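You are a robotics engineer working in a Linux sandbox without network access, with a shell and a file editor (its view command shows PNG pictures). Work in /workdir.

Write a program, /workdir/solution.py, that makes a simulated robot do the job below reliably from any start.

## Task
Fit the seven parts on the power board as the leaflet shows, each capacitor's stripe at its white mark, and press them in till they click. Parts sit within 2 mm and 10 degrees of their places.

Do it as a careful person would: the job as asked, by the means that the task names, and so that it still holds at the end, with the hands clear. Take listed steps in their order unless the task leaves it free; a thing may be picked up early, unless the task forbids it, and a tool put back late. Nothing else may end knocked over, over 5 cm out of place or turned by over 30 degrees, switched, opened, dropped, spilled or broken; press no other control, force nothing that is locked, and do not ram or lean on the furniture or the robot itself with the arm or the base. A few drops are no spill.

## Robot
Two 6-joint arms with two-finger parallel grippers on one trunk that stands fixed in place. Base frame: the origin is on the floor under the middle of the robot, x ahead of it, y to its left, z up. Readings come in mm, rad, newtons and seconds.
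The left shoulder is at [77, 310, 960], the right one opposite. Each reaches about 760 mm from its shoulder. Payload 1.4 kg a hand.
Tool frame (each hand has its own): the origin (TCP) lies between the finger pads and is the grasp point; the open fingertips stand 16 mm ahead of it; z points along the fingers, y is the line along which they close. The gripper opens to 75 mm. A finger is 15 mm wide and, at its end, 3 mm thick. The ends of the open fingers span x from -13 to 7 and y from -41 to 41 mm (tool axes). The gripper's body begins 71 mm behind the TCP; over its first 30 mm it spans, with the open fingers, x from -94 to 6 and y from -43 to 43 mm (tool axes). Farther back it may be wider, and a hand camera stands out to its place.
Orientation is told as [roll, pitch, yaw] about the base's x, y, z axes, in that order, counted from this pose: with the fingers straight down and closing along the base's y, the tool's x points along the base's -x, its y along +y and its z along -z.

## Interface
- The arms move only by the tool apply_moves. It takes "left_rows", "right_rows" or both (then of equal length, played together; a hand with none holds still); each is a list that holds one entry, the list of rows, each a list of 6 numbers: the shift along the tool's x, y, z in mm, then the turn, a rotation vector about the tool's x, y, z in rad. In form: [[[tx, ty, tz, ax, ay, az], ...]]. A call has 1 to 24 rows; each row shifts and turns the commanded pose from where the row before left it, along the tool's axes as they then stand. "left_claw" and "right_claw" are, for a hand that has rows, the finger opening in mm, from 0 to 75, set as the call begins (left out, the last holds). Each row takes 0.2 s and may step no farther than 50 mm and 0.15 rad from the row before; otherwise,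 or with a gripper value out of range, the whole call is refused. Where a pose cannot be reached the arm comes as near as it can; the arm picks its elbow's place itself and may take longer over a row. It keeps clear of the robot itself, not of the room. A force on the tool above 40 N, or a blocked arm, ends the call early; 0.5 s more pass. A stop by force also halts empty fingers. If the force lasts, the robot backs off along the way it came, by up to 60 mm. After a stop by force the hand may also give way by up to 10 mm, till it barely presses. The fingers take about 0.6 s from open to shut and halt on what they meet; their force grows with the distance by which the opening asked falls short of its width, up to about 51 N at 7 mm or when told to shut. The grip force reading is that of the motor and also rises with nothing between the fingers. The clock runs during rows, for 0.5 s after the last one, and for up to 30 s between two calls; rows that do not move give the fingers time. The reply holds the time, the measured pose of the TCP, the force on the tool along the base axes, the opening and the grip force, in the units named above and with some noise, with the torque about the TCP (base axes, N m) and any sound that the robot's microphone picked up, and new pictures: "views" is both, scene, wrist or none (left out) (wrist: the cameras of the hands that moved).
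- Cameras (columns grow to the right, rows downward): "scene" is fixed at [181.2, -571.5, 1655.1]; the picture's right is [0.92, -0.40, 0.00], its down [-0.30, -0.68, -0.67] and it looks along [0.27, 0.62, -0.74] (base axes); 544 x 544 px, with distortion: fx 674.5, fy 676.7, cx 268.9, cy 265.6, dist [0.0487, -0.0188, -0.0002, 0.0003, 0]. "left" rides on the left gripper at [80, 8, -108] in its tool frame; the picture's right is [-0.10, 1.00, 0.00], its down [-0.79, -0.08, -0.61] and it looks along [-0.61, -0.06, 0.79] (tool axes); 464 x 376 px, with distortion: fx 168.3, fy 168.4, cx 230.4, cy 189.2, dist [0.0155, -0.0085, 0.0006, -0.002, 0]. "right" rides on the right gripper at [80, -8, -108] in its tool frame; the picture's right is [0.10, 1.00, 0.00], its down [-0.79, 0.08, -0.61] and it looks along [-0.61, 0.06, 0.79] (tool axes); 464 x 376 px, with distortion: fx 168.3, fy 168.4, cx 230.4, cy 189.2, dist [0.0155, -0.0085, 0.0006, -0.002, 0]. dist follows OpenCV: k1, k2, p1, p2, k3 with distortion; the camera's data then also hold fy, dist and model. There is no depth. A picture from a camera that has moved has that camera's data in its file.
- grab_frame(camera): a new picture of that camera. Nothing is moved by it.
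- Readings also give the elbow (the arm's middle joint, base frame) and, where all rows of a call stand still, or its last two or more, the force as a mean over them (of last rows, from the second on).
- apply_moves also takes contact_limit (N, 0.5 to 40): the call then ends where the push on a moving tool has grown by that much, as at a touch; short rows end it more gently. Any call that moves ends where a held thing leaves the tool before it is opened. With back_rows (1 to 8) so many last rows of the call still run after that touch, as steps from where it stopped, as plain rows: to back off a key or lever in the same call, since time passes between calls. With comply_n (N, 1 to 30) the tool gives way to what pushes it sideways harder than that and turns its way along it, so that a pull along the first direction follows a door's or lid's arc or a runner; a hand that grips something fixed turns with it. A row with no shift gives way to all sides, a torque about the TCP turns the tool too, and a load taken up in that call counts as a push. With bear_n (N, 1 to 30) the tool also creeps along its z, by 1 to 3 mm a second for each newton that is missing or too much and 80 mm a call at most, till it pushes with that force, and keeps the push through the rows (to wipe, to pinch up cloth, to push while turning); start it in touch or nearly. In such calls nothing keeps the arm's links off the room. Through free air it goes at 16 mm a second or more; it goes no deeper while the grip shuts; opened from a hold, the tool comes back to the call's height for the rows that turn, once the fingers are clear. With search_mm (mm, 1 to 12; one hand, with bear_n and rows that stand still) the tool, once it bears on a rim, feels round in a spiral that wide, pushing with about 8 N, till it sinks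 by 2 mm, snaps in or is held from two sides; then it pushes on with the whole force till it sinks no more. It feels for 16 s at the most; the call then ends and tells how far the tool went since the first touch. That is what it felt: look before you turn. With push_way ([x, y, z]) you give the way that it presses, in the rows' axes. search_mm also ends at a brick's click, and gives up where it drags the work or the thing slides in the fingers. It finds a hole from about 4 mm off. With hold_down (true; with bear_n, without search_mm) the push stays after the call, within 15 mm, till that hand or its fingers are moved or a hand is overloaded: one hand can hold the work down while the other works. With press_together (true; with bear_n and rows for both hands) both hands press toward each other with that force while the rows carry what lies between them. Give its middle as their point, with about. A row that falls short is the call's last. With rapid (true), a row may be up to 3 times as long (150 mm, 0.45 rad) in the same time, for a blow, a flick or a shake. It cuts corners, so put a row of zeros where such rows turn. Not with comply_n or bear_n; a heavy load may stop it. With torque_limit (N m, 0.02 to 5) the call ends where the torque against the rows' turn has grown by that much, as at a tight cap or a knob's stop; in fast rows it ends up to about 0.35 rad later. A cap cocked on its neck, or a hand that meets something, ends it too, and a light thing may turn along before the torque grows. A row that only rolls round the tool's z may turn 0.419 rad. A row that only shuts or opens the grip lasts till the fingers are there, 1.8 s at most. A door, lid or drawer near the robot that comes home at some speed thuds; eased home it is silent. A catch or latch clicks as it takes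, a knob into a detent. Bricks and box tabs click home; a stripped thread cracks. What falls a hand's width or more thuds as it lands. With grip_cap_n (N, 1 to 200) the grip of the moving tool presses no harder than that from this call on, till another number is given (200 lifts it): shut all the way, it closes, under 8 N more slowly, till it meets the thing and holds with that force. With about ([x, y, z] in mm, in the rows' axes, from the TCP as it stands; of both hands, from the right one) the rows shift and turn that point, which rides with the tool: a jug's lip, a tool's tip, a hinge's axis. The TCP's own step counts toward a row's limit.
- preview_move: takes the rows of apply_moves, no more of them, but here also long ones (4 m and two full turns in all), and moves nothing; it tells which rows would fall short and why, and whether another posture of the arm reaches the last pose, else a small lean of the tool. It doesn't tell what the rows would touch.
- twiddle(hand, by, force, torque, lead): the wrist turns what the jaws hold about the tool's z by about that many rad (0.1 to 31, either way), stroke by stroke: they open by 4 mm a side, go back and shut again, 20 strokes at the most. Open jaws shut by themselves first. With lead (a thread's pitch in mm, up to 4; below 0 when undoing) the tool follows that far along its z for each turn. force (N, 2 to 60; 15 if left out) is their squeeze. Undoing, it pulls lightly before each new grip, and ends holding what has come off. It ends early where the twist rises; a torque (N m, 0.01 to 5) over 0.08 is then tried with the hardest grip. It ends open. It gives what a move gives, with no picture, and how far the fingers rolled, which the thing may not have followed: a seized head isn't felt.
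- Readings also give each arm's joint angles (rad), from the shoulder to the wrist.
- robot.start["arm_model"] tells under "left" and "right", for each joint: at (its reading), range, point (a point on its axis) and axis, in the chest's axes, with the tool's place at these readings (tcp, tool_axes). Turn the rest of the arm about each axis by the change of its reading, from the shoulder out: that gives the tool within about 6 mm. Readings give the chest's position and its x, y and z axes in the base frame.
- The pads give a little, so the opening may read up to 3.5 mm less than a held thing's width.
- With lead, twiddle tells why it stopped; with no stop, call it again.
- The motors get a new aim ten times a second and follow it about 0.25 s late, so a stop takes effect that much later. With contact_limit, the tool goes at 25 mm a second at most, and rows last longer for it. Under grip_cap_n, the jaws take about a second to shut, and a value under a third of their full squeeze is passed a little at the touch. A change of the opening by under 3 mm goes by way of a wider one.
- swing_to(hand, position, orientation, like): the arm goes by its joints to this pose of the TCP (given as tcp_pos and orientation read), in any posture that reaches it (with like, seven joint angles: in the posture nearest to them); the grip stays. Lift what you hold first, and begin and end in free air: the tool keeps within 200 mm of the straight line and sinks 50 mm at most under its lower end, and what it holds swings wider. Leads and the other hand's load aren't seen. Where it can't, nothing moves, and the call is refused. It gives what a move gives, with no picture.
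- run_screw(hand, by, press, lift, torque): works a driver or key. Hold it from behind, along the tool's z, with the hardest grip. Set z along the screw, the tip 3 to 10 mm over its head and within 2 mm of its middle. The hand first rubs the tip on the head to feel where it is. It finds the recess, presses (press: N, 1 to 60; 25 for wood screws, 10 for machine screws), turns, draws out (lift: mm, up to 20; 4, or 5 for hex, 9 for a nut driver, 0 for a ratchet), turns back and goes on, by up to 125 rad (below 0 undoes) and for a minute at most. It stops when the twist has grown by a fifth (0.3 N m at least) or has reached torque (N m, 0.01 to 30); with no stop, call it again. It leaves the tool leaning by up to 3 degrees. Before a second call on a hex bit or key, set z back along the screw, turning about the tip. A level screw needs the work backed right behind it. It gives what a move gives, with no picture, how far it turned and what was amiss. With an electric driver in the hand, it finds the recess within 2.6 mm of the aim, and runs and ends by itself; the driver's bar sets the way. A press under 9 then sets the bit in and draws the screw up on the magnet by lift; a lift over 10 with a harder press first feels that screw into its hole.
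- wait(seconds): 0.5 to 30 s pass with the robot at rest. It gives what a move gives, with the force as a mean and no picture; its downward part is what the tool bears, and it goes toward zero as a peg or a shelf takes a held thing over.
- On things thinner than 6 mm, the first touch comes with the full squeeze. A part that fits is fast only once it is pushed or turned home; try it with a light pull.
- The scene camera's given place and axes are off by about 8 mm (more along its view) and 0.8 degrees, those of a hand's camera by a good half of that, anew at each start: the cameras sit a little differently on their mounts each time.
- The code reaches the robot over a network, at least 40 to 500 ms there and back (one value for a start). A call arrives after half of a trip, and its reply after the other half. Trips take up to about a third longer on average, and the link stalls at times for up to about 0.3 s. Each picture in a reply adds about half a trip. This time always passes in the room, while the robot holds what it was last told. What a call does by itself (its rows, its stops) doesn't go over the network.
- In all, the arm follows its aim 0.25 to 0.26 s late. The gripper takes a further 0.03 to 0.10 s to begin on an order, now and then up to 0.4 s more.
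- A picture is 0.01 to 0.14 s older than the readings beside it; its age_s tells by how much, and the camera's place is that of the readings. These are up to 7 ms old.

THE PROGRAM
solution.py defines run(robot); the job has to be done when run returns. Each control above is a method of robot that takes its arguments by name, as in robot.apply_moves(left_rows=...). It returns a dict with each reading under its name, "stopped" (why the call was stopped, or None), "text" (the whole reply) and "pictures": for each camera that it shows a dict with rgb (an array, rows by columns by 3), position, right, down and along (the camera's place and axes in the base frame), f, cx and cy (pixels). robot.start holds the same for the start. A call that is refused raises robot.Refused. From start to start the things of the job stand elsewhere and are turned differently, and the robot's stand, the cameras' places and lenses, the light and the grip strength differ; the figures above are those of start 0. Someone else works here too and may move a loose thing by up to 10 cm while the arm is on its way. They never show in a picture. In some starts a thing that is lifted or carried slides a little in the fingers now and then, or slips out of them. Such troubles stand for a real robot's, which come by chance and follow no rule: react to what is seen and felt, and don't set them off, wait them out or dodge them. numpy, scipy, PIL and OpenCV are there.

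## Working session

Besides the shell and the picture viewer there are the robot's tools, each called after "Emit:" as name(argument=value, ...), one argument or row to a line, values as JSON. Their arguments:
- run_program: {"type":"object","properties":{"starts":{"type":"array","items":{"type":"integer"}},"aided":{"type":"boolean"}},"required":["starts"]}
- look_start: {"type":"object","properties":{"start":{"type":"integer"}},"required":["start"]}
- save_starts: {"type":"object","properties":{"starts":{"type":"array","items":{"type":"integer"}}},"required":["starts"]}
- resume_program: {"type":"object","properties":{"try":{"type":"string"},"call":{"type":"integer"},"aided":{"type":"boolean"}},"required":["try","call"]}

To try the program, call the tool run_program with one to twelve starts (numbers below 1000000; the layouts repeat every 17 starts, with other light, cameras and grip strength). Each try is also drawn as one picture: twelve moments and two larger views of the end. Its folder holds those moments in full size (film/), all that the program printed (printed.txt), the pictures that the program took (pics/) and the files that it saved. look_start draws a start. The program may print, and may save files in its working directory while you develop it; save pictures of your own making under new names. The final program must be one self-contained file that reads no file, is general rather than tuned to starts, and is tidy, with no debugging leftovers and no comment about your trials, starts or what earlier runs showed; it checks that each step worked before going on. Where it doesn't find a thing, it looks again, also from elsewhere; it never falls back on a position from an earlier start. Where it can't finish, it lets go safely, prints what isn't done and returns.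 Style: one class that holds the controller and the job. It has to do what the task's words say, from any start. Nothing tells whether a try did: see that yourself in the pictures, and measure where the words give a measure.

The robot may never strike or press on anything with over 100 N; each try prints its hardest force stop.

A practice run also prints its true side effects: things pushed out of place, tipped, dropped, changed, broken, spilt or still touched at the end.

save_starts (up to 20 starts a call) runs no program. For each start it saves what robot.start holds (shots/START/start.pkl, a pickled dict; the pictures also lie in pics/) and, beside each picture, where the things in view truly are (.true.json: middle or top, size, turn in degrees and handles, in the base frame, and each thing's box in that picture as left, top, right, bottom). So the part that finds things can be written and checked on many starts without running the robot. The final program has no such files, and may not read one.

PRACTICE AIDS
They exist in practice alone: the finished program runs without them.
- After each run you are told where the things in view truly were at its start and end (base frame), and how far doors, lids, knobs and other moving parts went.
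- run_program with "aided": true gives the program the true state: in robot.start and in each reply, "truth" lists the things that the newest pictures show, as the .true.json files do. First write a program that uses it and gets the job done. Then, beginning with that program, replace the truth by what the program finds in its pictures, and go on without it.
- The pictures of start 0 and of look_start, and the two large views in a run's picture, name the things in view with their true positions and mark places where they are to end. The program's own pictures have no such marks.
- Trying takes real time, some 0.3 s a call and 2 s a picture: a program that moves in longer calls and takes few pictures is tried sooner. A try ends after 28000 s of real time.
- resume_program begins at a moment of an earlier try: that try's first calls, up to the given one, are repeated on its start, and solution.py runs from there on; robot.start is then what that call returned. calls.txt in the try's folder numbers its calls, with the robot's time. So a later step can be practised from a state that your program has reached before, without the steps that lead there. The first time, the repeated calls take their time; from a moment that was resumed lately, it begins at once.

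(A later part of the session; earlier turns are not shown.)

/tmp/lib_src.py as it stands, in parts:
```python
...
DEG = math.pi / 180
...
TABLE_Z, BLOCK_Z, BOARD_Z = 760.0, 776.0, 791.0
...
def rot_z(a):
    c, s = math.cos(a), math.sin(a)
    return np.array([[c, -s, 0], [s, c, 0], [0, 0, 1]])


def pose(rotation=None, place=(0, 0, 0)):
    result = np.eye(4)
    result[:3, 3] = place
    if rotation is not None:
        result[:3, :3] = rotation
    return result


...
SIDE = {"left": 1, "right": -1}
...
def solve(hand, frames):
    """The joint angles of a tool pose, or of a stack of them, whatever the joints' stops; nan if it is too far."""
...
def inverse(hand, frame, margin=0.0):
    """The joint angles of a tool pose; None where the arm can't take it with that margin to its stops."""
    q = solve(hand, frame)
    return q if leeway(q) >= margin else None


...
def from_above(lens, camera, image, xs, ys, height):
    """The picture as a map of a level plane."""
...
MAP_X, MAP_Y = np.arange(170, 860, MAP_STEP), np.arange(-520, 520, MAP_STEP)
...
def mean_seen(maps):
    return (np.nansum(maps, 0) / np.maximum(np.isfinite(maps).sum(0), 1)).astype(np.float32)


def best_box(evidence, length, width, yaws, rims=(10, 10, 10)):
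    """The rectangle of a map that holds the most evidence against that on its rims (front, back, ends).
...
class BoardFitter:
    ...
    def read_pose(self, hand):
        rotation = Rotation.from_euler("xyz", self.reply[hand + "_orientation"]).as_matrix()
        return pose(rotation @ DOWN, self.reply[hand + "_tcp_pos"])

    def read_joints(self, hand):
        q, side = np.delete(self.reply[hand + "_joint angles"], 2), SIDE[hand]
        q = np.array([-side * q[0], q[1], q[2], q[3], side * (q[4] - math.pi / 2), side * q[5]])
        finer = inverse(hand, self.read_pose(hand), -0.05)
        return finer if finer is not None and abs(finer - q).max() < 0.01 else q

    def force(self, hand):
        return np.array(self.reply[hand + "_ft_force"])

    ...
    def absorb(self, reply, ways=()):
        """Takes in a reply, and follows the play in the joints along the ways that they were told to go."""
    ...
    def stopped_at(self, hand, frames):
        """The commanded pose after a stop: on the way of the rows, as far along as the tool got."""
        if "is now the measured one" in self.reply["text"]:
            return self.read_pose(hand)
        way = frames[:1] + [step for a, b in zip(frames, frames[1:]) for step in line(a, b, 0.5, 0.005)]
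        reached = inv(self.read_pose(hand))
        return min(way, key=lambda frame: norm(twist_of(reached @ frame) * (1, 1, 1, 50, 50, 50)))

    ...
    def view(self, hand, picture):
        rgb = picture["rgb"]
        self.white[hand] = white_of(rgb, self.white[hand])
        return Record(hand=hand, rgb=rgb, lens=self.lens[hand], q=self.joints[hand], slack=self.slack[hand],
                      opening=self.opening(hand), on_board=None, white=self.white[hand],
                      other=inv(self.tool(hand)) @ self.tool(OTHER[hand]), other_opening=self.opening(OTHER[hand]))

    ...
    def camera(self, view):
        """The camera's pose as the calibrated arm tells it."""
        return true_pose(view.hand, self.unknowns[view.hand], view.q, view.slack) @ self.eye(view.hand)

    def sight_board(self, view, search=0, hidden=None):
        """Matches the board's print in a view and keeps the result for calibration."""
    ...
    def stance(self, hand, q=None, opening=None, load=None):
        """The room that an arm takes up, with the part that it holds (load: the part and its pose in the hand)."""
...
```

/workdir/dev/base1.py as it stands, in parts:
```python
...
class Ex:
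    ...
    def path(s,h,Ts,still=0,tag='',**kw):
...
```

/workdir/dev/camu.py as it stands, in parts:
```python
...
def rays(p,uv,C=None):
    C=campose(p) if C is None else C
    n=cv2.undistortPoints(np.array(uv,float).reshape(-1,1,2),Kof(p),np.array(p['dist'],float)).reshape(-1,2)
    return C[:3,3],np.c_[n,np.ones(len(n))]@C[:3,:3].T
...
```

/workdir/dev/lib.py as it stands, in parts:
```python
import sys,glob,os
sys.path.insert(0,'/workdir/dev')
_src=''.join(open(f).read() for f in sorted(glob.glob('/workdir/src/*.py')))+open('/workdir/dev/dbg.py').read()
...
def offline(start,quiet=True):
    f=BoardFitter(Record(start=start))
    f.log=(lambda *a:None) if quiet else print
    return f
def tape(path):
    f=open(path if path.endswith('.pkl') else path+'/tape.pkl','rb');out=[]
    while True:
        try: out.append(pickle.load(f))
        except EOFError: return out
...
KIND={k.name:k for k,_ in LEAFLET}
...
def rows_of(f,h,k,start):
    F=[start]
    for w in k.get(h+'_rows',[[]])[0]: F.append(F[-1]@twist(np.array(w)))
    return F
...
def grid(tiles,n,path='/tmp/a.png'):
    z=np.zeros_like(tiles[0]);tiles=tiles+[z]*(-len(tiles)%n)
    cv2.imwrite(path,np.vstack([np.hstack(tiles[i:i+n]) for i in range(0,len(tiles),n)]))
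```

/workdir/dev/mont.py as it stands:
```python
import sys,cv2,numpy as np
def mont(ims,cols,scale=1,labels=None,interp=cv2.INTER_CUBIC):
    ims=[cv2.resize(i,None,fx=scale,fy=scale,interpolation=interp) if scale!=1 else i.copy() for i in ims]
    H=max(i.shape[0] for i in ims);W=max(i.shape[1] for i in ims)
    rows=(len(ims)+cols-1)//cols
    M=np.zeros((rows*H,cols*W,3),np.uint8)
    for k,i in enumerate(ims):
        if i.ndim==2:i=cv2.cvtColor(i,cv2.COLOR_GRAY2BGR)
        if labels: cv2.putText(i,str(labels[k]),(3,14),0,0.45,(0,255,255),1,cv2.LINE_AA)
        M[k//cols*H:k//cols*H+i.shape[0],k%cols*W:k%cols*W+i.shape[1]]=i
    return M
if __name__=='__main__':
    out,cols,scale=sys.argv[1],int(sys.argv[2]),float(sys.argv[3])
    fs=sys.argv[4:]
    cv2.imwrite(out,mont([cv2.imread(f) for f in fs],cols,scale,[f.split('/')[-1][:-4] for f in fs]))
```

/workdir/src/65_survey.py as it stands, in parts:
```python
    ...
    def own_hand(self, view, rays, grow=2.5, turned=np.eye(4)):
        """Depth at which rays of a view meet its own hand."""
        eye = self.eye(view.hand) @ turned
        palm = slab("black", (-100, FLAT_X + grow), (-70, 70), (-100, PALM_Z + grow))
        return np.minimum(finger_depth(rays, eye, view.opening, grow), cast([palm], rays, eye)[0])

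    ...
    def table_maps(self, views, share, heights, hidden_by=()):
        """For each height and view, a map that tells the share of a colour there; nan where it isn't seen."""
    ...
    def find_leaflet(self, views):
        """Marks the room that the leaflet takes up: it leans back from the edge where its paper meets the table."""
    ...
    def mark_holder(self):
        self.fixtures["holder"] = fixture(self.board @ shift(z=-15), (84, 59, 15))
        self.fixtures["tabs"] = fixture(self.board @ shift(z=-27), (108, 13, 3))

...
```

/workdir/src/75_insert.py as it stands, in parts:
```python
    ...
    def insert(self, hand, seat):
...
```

```bash
cd /workdir && cut -c1-200 runs/015_start1729/out.txt; for d in runs/015*; do echo "== $d"; awk '/!!!/{exit} /leaflet|block|spot/' $d/out.txt | cut -c1-180; done
```

```text
7 sight left (np.float32(0.9467127), array([-19.33,  -7.69,  -9.66,  -0.01,   0.07,  -0.02]))
7 sight right (np.float32(0.96126354), array([12.41, -2.55, -9.18,  0.02, -0.07,  0.09]))
7 leaflet 1.56 [522.41  59.72 760.  ] -13.50
13 sight left (np.float32(0.95032954), array([-3.86, -1.49, -1.91,  0.01,  0.01,  0.01]))
18 sight left (np.float32(0.9288346), array([-0.1 , -2.98, -0.26, -0.  , -0.  , -0.  ]))
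21 sight left (np.float32(0.9453444), array([-1.07,  1.61,  3.24,  0.02, -0.01,  0.  ]))
26 sight left (np.float32(0.9448634), array([-1.5 , -1.42, -0.45, -0.  ,  0.  ,  0.01]))
34 !! drive ['left hand out of reach, approached as far as the arm can: row 22 (row 22: the arm would meet the other arm; short by 9.0 mm and 0.017 rad)']
35 !!! the left arm has no clear way
37 sight left (np.float32(0.94699514), array([ 1.21, -0.3 ,  0.58, -0.  , -0.  , -0.  ]))
37 sight right (np.float32(0.9605032), array([ 0.51,  1.08,  0.7 ,  0.  , -0.  ,  0.  ]))
37 leaflet 1.54 [518.86  60.33 760.  ] -12.00
47 sight left (np.float32(0.94502217), array([-0.15, -0.48,  0.05, -0.  ,  0.  , -0.  ]))
53 !! drive ['left hand out of reach, approached as far as the arm can: row 23 (row 23: the arm would meet the other arm; short by 6.0 mm and 0.087 rad)']
54 !!! the left arm has no clear way
54 END 13.99 14 149 MB
== runs/015_start1717
8 leaflet 1.57 [651.53 -64.89 760.  ] 3.00
78 leaflet 1.51 [650.17 -38.93 760.  ] 3.00
92 block left 1.63 [436.75 267.62 760.  ] -68.00
125 block left 1.38 [437.   269.36 760.  ] -69.00
138 block right 1.47 [ 434.05 -130.06  760.  ] -84.00
191 block right 1.37 [ 434.05 -130.06  760.  ] -84.00
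191 spot [438. 268. 784.] [('transformer', -14550, np.float64(0.14), 8528), ('transformer', -14395, np.float64(0.15), 8525), ('heat sink', -5709, np.float64(0.83), 7135)]
== runs/015_start1718
7 leaflet 1.74 [596.58 -98.78 760.  ] -4.50
86 leaflet 1.61 [600.01 -78.28 760.  ] -1.50
100 block left 1.48 [449.45 158.57 760.  ] -77.00
118 block left 1.42 [448.13 159.84 760.  ] -76.00
131 block right 1.67 [ 434.62 -210.69  760.  ] -67.00
175 block right 1.56 [ 432.78 -211.47  760.  ] -67.00
175 spot [446. 160. 784.] [('transformer', -15803, np.float64(0.15), 8202), ('transformer', -15628, np.float64(0.17), 8206), ('heat sink', -6138, np.float64(0.76), 6569)]
== runs/015_start1720
9 leaflet 1.62 [569.86 153.73 760.  ] 15.00
84 leaflet 1.62 [575.38 157.98 760.  ] 16.50
97 block left 1.62 [370.86 258.46 760.  ] -79.00
122 block left 1.60 [370.86 258.46 760.  ] -79.00
135 block right 1.77 [ 471.58 -150.53  760.  ] -70.00
192 block right 1.69 [ 471.58 -150.53  760.  ] -70.00
192 spot [370. 258. 784.] [('transformer', -13932, np.float64(0.13), 9734), ('transformer', -13717, np.float64(0.14), 9739), ('heat sink', -5118, np.float64(0.6), 8961)]
== runs/015_start1722
7 leaflet 1.73 [601.98 149.75 760.  ] -1.50
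80 leaflet 1.70 [603.92 147.7  760.  ] -1.50
95 block left 1.46 [440.53 247.58 760.  ] -68.00
119 block left 1.45 [439.28 246.67 760.  ] -69.00
135 block right 1.66 [ 398.09 -135.41  760.  ] -86.00
177 block right 1.48 [ 398.09 -135.41  760.  ] -86.00
177 spot [302. 206. 772.] [('heat sink', -1797, np.float64(0.27), 3106), ('heat sink', -1326, np.float64(0.28), 2931), ('heat sink', -1297, np.float64(0.31), 2986), ('heat sink', -
177 spot [440. 244. 784.] [('transformer', -9937, np.float64(0.13), 7420), ('transformer', -9777, np.float64(0.15), 7424), ('heat sink', -3988, np.float64(0.59), 6385)]
== runs/015_start1723
8 leaflet 1.66 [611.72  63.46 760.  ] -1.50
84 leaflet 1.40 [603.41  51.68 760.  ] -1.50
98 block left 1.73 [432.34 280.95 760.  ] -109.00
126 block left 1.54 [434.38 281.43 760.  ] -108.00
140 block right 1.58 [ 430.86 -210.43  760.  ] -97.00
197 block right 1.39 [ 432.54 -211.64  760.  ] -96.00
197 spot [434. 280. 784.] [('transformer', -12896, np.float64(0.15), 8346), ('transformer', -12697, np.float64(0.16), 8340), ('heat sink', -5615, np.float64(0.66), 6922)]
== runs/015_start1725
8 leaflet 1.79 [576.39  -0.52 760.  ] -6.00
84 leaflet 1.60 [584.33   0.49 760.  ] -4.50
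98 block left 1.61 [439.56 146.32 760.  ] -91.00
118 block left 1.49 [439.56 146.32 760.  ] -91.00
131 block right 1.81 [ 391.64 -218.69  760.  ] -68.00
188 block right 1.59 [ 391.64 -218.69  760.  ] -68.00
188 spot [440. 146. 784.] [('transformer', -16084, np.float64(0.14), 9218), ('transformer', -15917, np.float64(0.16), 9211), ('heat sink', -6450, np.float64(0.72), 7220)]
== runs/015_start1726
7 leaflet 1.08 [692.47  -2.01 760.  ] -4.50
96 leaflet 1.62 [688.57 -69.37 760.  ] -7.50
112 block left 1.48 [506.46 216.46 760.  ] -75.00
158 block left 1.27 [506.38 215.59 760.  ] -76.00
172 block right 0.85 [ 422.3  -214.22  760.  ] -115.00
208 block right 1.30 [ 423.86 -210.96  760.  ] -117.00
208 spot [ 400. -182.  784.] [('heat sink', -12038, np.float64(0.42), 8854), ('heat sink', -11923, np.float64(0.42), 8875), ('heat sink', -10917, np.float64(0.46), 8884), ('heat si
== runs/015_start1727
6 leaflet 1.65 [582.68  24.21 760.  ] -1.50
82 leaflet 1.52 [583.16  31.82 760.  ] 1.50
96 block left 1.32 [385.39 246.05 760.  ] -59.00
114 block left 1.46 [385.39 246.05 760.  ] -59.00
127 block right 1.75 [ 384.89 -213.06  760.  ] -64.00
190 block right 1.64 [ 383.1  -213.93  760.  ] -64.00
190 spot [386. 244. 784.] [('transformer', -11727, np.float64(0.19), 8507), ('transformer', -11554, np.float64(0.2), 8505), ('heat sink', -4701, np.float64(0.62), 7147)]
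== runs/015_start1728
9 leaflet 1.60 [610.68  80.99 760.  ] 10.50
93 leaflet 1.60 [602.81  79.53 760.  ] 10.50
109 block left 1.51 [424.38 253.47 760.  ] -64.00
140 block left 1.40 [424.38 253.47 760.  ] -64.00
153 block right 1.61 [ 559.41 -190.79  760.  ] -96.00
196 block right 1.49 [ 561.4 -191.   760. ] -96.00
196 spot [424. 250. 784.] [('transformer', -9914, np.float64(0.15), 7169), ('transformer', -9762, np.float64(0.17), 7170), ('heat sink', -3539, np.float64(0.61), 5983)]
== runs/015_start1729
7 leaflet 1.56 [522.41  59.72 760.  ] -13.50
== runs/015_start1732
7 leaflet 1.26 [692.81  46.7  760.  ] 1.50
78 leaflet 1.56 [689.01  35.43 760.  ] -1.50
92 block left 1.32 [421.38 292.52 760.  ] -58.00
121 block left 1.20 [421.38 292.52 760.  ] -58.00
135 block right 1.44 [ 526.45 -213.56  760.  ] -70.00
186 block right 1.42 [ 526.42 -214.74  760.  ] -69.00
186 spot [420. 296. 784.] [('transformer', -9051, np.float64(0.14), 7703), ('transformer', -8961, np.float64(0.15), 7708), ('heat sink', -3966, np.float64(0.72), 5914)]
== runs/015_start1733
7 leaflet 1.15 [722.61 -32.96 760.  ] -3.00
83 leaflet 1.50 [708. -20. 760.] 0.00
99 block left 1.57 [557.69 199.57 760.  ] -85.00
121 block left 1.46 [557.51 201.56 760.  ] -85.00
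135 block right 1.77 [ 416.33 -266.51  760.  ] -76.00
166 block right 1.61 [ 414.39 -267.    760.  ] -76.00
166 spot [556. 202. 784.] [('transformer', -16440, np.float64(0.16), 7994), ('transformer', -16256, np.float64(0.18), 7999), ('heat sink', -6250, np.float64(0.81), 6967)]
```

```bash
cd /workdir && cat >> dev/lib.py <<'E'
def state_at(d,clock=None,n=None):
    """fitter (current code) at a moment of a run, with the calibration redone from the tape"""
    T=tape(d);f=offline(T[0][4]);f.T=T;f.V=[];f.paths={}
    for i,name,k,tag,r in T:
        if (n is not None and i>n) or (clock is not None and r.get('clock',0)>clock): break
        if i and 'text' in r and 'left_tcp_pos' in r:
            F={h:rows_of(f,h,k,f.command[h]) for h in SIDE if h+'_rows' in k};f.paths[i]=F
            for h in F: f.claw[h]=k[h+'_claw']
            f.absorb(r,() if r.get('stopped') else {h:[q for q in (inverse(h,x) for x in F[h][1:]) if q is not None] for h in F})
            for h in F: f.command[h]=f.stopped_at(h,F[h]) if r.get('stopped') else F[h][-1]
            if name=='swing_to': f.command[k['hand']]=f.read_pose(k['hand'])
        for h,p in r.get('pictures',{}).items():
            if h in SIDE: v=f.view(h,p);v.n=i;v.clock=r.get('clock');v.truth=r.get('truth');f.V.append(v)
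    return f
E
cat > /tmp/a.py <<'E'
import sys;sys.path.insert(0,'/workdir/dev')
from lib import *
for d in sorted(glob.glob('/workdir/runs/015*')):
    f=state_at(d);T=f.T
    for i,name,k,tag,r in T:
        if r.get('stopped'):
            h='right';F=f.paths[i][h];row=int(re.search(r'row (\d+)',r['stopped']+r['text'][r['text'].find('stopped in'):]).group(1))
            f.reply=r;q=f.read_joints(h);Q=[solve(h,x) for x in F]
            print(d[-4:],i,round(r['clock']),'row',row,'of',len(F)-1,'tcp',r[h+'_tcp_pos'],'F',r[h+'_ft_force'],'q',q,'cmd',Q[row],'dq',np.rint((Q[row]-Q[row-1])*1e3))
E
OMP_NUM_THREADS=1 timeout 300 python3 /tmp/a.py
```

```text
1718 69 326 row 11 of 19 tcp [730.1, -505.1, 1103.9] F [-0.4, 0.4, 0.6] q [-0.31  1.    0.4   0.54 -0.18 -1.43] cmd [-0.33  1.17  0.37  0.44 -0.16 -1.38] dq [ -7.  58.   4. -47.  12.  21.]
1720 64 293 row 4 of 6 tcp [769.4, -369.7, 871.6] F [2.9, 0.8, 0.5] q [-0.21  1.34  0.52  0.28  0.74  1.18] cmd [-0.09  1.46  0.43  0.08  0.48  1.11] dq [ 43.  42. -75.  -8. -95. -68.]
1720 97 437 row 3 of 5 tcp [790.2, -386.9, 905.6] F [2.2, 0.1, 0.2] q [-0.19  1.24  0.73 -0.06  0.1  -1.06] cmd [-0.19  1.44  0.51 -0.01  0.06 -1.07] dq [  1.  80. -99.  19.  -1.  -0.]
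1720 113 510 row 20 of 20 tcp [793.3, -383.1, 887.1] F [1.8, -0.9, -0.1] q [-0.2   1.32  0.64 -0.03  0.15 -1.05] cmd [-0.2   1.39  0.61 -0.06  0.07 -1.07] dq [-0. -0.  0. -0.  0.  0.]
1720 148 662 row 4 of 5 tcp [793.1, -384.5, 892.1] F [1.4, 0.3, -0.5] q [-0.19  1.28  0.7  -0.07  0.11 -1.07] cmd [-0.19  1.39  0.62 -0.07  0.06 -1.07] dq [ 0. -0.  0.  0. -0.  0.]
1720 209 960 row 5 of 5 tcp [793.6, -383.0, 882.6] F [2.7, 0.0, -0.5] q [-0.19  1.32  0.65 -0.04  0.13 -1.06] cmd [-0.19  1.43  0.54 -0.05  0.06 -1.08] dq [-0. -0.  0. -0.  0.  0.]
1722 59 290 row 8 of 9 tcp [781.7, -375.7, 892.8] F [-2.8, 0.2, 2.3] q [-0.16  1.18  0.89 -0.14  0.02 -0.97] cmd [-0.15  1.29  0.78 -0.14 -0.   -0.98] dq [ 0.  0. -0.  0. -0.  0.]
1722 98 472 row 8 of 9 tcp [781.9, -378.1, 887.6] F [-2.6, 1.4, 1.9] q [-0.16  1.19  0.88 -0.15  0.03 -0.97] cmd [-0.16  1.28  0.8  -0.15  0.   -0.98] dq [ 0. -0.  0. -0. -0.  0.]
1722 133 672 row 22 of 24 tcp [782.3, -360.1, 895.0] F [2.3, -0.6, -0.3] q [-0.19  1.29  0.61  0.08  0.26 -0.87] cmd [-0.17  1.45  0.46  0.04  0.26 -0.87] dq [  3.  87. -63. -24.  -3.  -1.]
1723 112 558 row 20 of 20 tcp [535.6, -471.0, 786.9] F [-0.2, 0.9, 1.9] q [-0.25  0.9   1.33  0.66 -0.53 -1.24] cmd [-0.24  0.93  1.24  0.71 -0.57 -1.22] dq [0. 0. 0. 0. 0. 0.]
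1723 135 681 row 24 of 24 tcp [787.5, -450.5, 830.4] F [0.8, -0.3, -0.5] q [-0.22  1.42  0.6  -0.04 -0.16 -1.01] cmd [-0.21  1.46  0.43 -0.02 -0.15 -1.03] dq [  8.  53.  -4. -26.  29. -60.]
1723 159 801 row 5 of 5 tcp [809.4, -376.4, 949.6] F [-3.7, 1.2, -0.8] q [-0.18  1.31  0.53 -0.09  0.17 -0.93] cmd [-0.17  1.41  0.54 -0.06  0.05 -0.94] dq [-0.  0. -0.  0.  0.  0.]
1727 131 664 row 20 of 21 tcp [786.5, -454.7, 915.0] F [-9.0, 0.6, 3.0] q [-0.26  1.24  0.72 -0.08 -0.02 -1.  ] cmd [-0.19  1.36  0.71 -0.1   0.06 -1.06] dq [0. 0. 0. 0. 0. 0.]
1727 142 724 row 22 of 23 tcp [792.9, -472.1, 912.1] F [1.2, -1.3, 0.0] q [-0.21  1.31  0.59 -0.02 -0.31 -1.13] cmd [-0.15  1.39  0.64 -0.04 -0.21 -1.17] dq [0. 0. 0. 0. 0. 0.]
1727 156 790 row 4 of 6 tcp [787.1, -450.2, 922.4] F [-0.6, -0.1, -0.3] q [-0.27  1.25  0.69 -0.05  0.06 -1.07] cmd [-0.16  1.41  0.58 -0.01 -0.23 -1.17] dq [ 36.  51. -42.  43. -98. -41.]
1727 181 938 row 14 of 18 tcp [747.6, -426.3, 1037.2] F [0.8, -0.1, 0.0] q [-0.09  0.9   0.93 -0.   -0.19  0.98] cmd [-0.03  1.14  0.99 -0.19  0.1   0.98] dq [ 18.  46.  12. -39.  29.   8.]
1728 62 293 row 6 of 7 tcp [777.5, -440.5, 901.3] F [-2.1, -1.3, 1.4] q [-0.28  1.24  0.76 -0.1   0.18 -0.96] cmd [-0.27  1.37  0.63 -0.09  0.15 -0.97] dq [-0. -0.  0. -0.  0.  0.]
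1728 118 581 row 17 of 17 tcp [780.8, -415.3, 816.4] F [3.5, -1.3, -1.5] q [-0.27  1.52  0.45  0.01  0.3  -0.89] cmd [-0.24  1.49  0.38  0.05  0.37 -0.87] dq [0. 0. 0. 0. 0. 0.]
```

```bash
cd /workdir && cat > /tmp/a.py <<'E'
import sys;sys.path.insert(0,'/workdir/dev')
from lib import *
t=[]
for s in (1723,1720,1718):
    T=tape(f'/workdir/runs/015_start{s}');t.append(cv2.resize(T[0][4]['pictures']['scene']['rgb'][...,::-1],(464,464))[:376]*1 if 0 else cv2.resize(T[0][4]['pictures']['scene']['rgb'][...,::-1],(464,376)))
for s in (1723,1720,1718):
    T=tape(f'/workdir/runs/015_start{s}');t.append(T[0][4]['pictures']['right']['rgb'][...,::-1])
for s in (1723,1720,1718):
    T=tape(f'/workdir/runs/015_start{s}');t.append(T[0][4]['pictures']['left']['rgb'][...,::-1])
grid(t,3)
E
OMP_NUM_THREADS=1 timeout 300 python3 /tmp/a.py; python3 - <<'E'
import json,glob,pickle,sys
sys.path.insert(0,'/workdir/dev')
from lib import *
seen={}
for d in sorted(glob.glob('/workdir/runs/015*')):
    for *_,r in tape(d):
        for t in r.get('truth') or []:
            if t['name'] not in KIND and 'block' not in t['name'] and 'leaflet' not in t['name']: seen.setdefault((t['name'],tuple(t['centre']),tuple(t['size']),t['yaw']),set()).add(d[-2:])
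for k,v in sorted(seen.items()): print(k,sorted(v))
E
```

```text
('clear blister tray', (624.0, 654.0, 830.0), (360.0, 230.0, 20.0), 93.0) ['18']
('clear blister tray', (625.0, 661.0, 830.0), (360.0, 230.0, 20.0), 92.0) ['18']
('clear blister tray', (630.0, 649.0, 790.0), (360.0, 230.0, 20.0), 89.0) ['18']
('clear blister tray', (630.0, 650.0, 810.0), (360.0, 230.0, 20.0), 90.0) ['18']
('clear blister tray', (630.0, 650.0, 830.0), (360.0, 230.0, 20.0), 90.0) ['18']
('clear blister tray', (630.0, 651.0, 770.0), (360.0, 230.0, 20.0), 90.0) ['18']
('clear blister tray', (680.0, 699.0, 790.0), (360.0, 230.0, 20.0), 89.0) ['17']
('clear blister tray', (680.0, 700.0, 810.0), (360.0, 230.0, 20.0), 90.0) ['17']
('clear blister tray', (680.0, 700.0, 830.0), (360.0, 230.0, 20.0), 90.0) ['17']
('clear blister tray', (680.0, 701.0, 770.0), (360.0, 230.0, 20.0), 90.0) ['17']
('clear blister tray', (680.0, 749.0, 790.0), (360.0, 230.0, 20.0), 89.0) ['28']
('clear blister tray', (680.0, 750.0, 810.0), (360.0, 230.0, 20.0), 90.0) ['28']
('clear blister tray', (680.0, 750.0, 830.0), (360.0, 230.0, 20.0), 90.0) ['28']
('clear blister tray', (680.0, 751.0, 770.0), (360.0, 230.0, 20.0), 90.0) ['28']
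('clear blister tray', (730.0, 649.0, 790.0), (360.0, 230.0, 20.0), 89.0) ['26', '33']
('clear blister tray', (730.0, 650.0, 810.0), (360.0, 230.0, 20.0), 90.0) ['26', '33']
('clear blister tray', (730.0, 650.0, 830.0), (360.0, 230.0, 20.0), 90.0) ['26', '33']
('clear blister tray', (730.0, 651.0, 770.0), (360.0, 230.0, 20.0), 90.0) ['26', '33']
('clear blister tray', (730.0, 749.0, 790.0), (360.0, 230.0, 20.0), 89.0) ['32']
('clear blister tray', (730.0, 750.0, 810.0), (360.0, 230.0, 20.0), 90.0) ['32']
('clear blister tray', (730.0, 750.0, 830.0), (360.0, 230.0, 20.0), 90.0) ['32']
('clear blister tray', (730.0, 751.0, 770.0), (360.0, 230.0, 20.0), 90.0) ['32']
```

View /tmp/a.png

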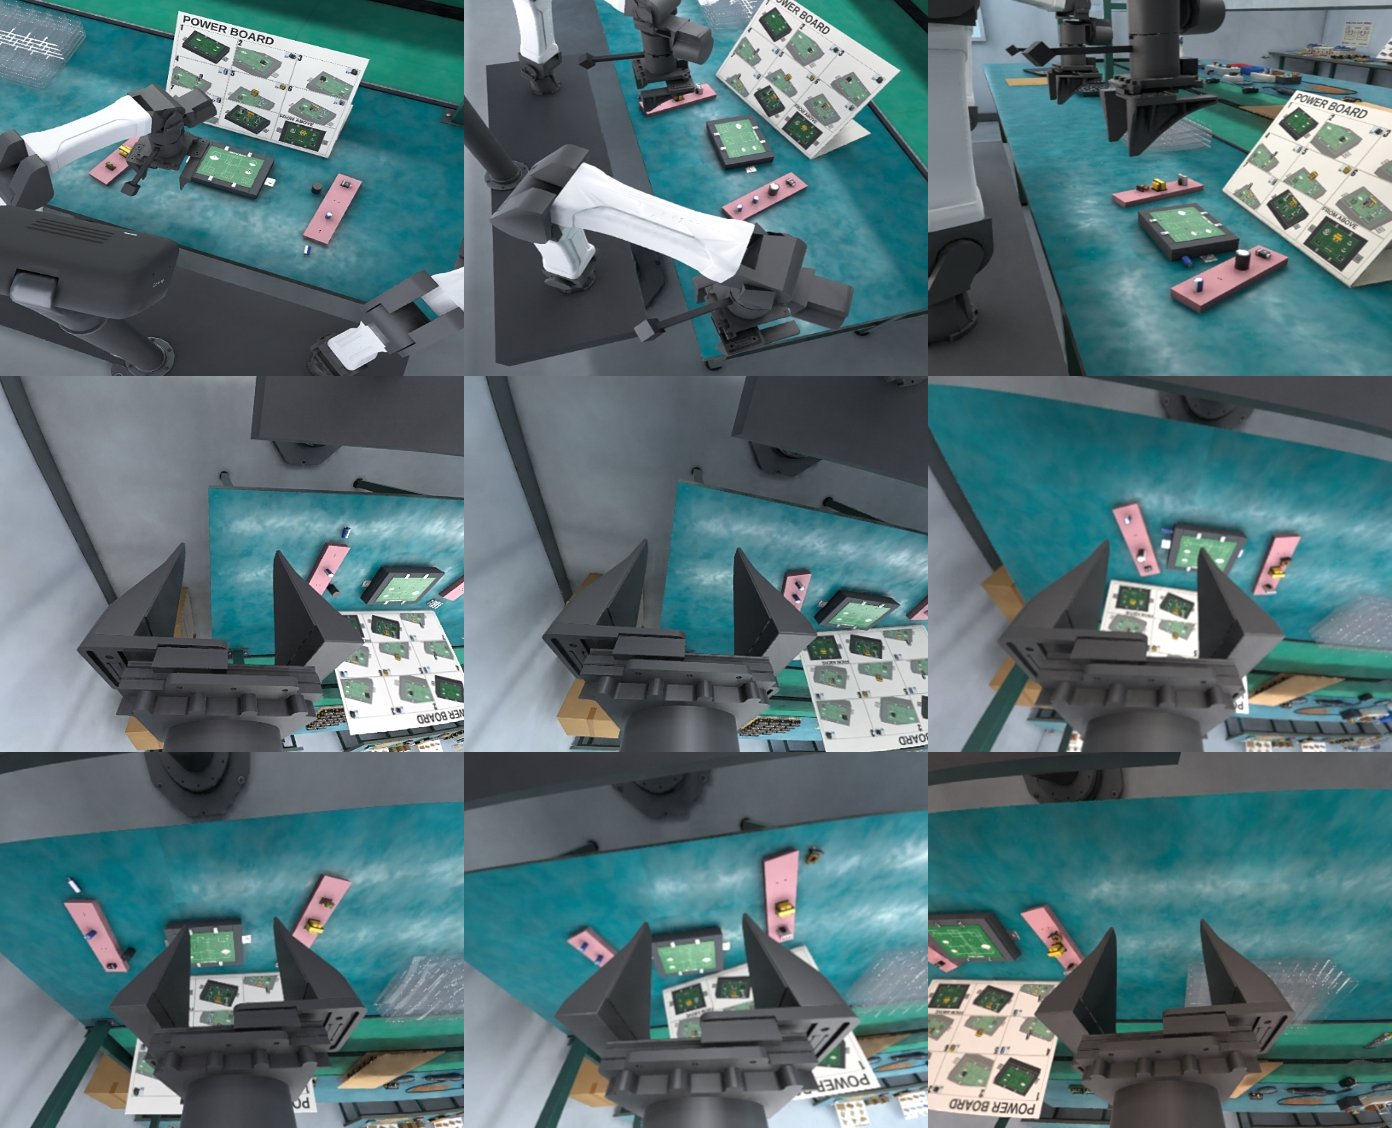

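```bash
cd /workdir && cat >> dev/lib.py <<'E'
def recal(f,upto=22):
    """redo the calibration from the first views"""
    V=f.V[2:upto];f.board=None
    for v in V[:2]:
        if not f.sightings:
            green=mean_seen(f.table_maps([v],board_share,[BOARD_Z])[0])*(MAP_X<660)*(abs(MAP_Y)<260)[:,None]
            s=best_box(green.astype(np.float32),130,85,[0.0])[1][:3,3];f.board=pose(rot_z(-90*DEG),(s[0],s[1],BOARD_Z))
        f.sight_board(v,30 if not f.sightings else 60)
    for i,v in enumerate(V[2:]):
        if v.clock<f.tcal: f.sight_board(v,30 if sum(s.hand==v.hand for s in f.sightings)<4 else 15)
    f.mark_holder()
def run15(s):
    p=f'/tmp/r15_{s}.pkl';d=f'/workdir/runs/015_start{s}';f=state_at(d)
    L=[l.split() for l in open(d+'/out.txt') if 'leaflet' in l];f.tcal=float(L[-1][0])+1
    if os.path.exists(p): f.unknowns,f.board,f.sightings=pickle.load(open(p,'rb'));f.mark_holder()
    else: recal(f,30);pickle.dump((f.unknowns,f.board,f.sightings),open(p,'wb'))
    f.find_leaflet([v for v in f.V if v.clock is not None and v.clock<f.tcal]);return f
E
cat > /tmp/a.py <<'E'
import sys;sys.path.insert(0,'/workdir/dev')
from lib import *
xs,ys=np.arange(100,1100,2.2),np.arange(-750,750,2.2);t=[]
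for s in (1720,1723,1727,1718):
    f=run15(s);A=[]
    for v in f.V[:70]:
        c=f.camera(v);m=(f.own_hand(v,v.lens.rays[::2,::2],6)==np.inf).astype(np.uint8);m=cv2.resize(m,v.lens.size)
        a=from_above(v.lens,c,np.dstack([v.rgb,m*255]),xs,ys,TABLE_Z).astype(np.float16);a[a[...,3]<250]=np.nan;A.append(a[...,:3])
    A=np.sort(np.array(A),0);n=np.isfinite(A[...,:1]).sum(0);im=np.nan_to_num(np.take_along_axis(A,np.repeat((n//2)[None],3,-1).clip(0,len(A)-1),0)[0]).astype(np.uint8)[...,::-1].copy()
    P=lambda p:(int((p[0]-100)/2.2),int((p[1]+750)/2.2))
    for x in range(200,1100,100):
        for y in range(-700,800,100): cv2.circle(im,P((x,y)),2,(255,255,255) if x!=500 and y else (0,255,255),-1)
    for i,name,k,tag,r in f.T:
        if r.get('stopped'):
            f.reply=r;st=f.stance('right',f.read_joints('right'),75)
            for p in st.points[::3]: cv2.circle(im,P(p),1,(0,0,255),-1)
            if s==1723: print(i,st.points.min(0),st.points.max(0),(st.balls[:,2]-st.radii).min())
    t.append(im[::-1].transpose(1,0,2)[::-1].copy())
grid(t,2)
E
OMP_NUM_THREADS=1 timeout 500 python3 /tmp/a.py
```

```text
112 [ 445.88 -530.88  764.73] [ 572.25 -329.18  990.87] 905.0
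135 [ 587.17 -551.14  768.76] [ 808.11 -337.33  961.44] 875.0150410746082
159 [ 601.73 -509.7   886.4 ] [ 825.3  -308.35 1054.2 ] 905.0
```

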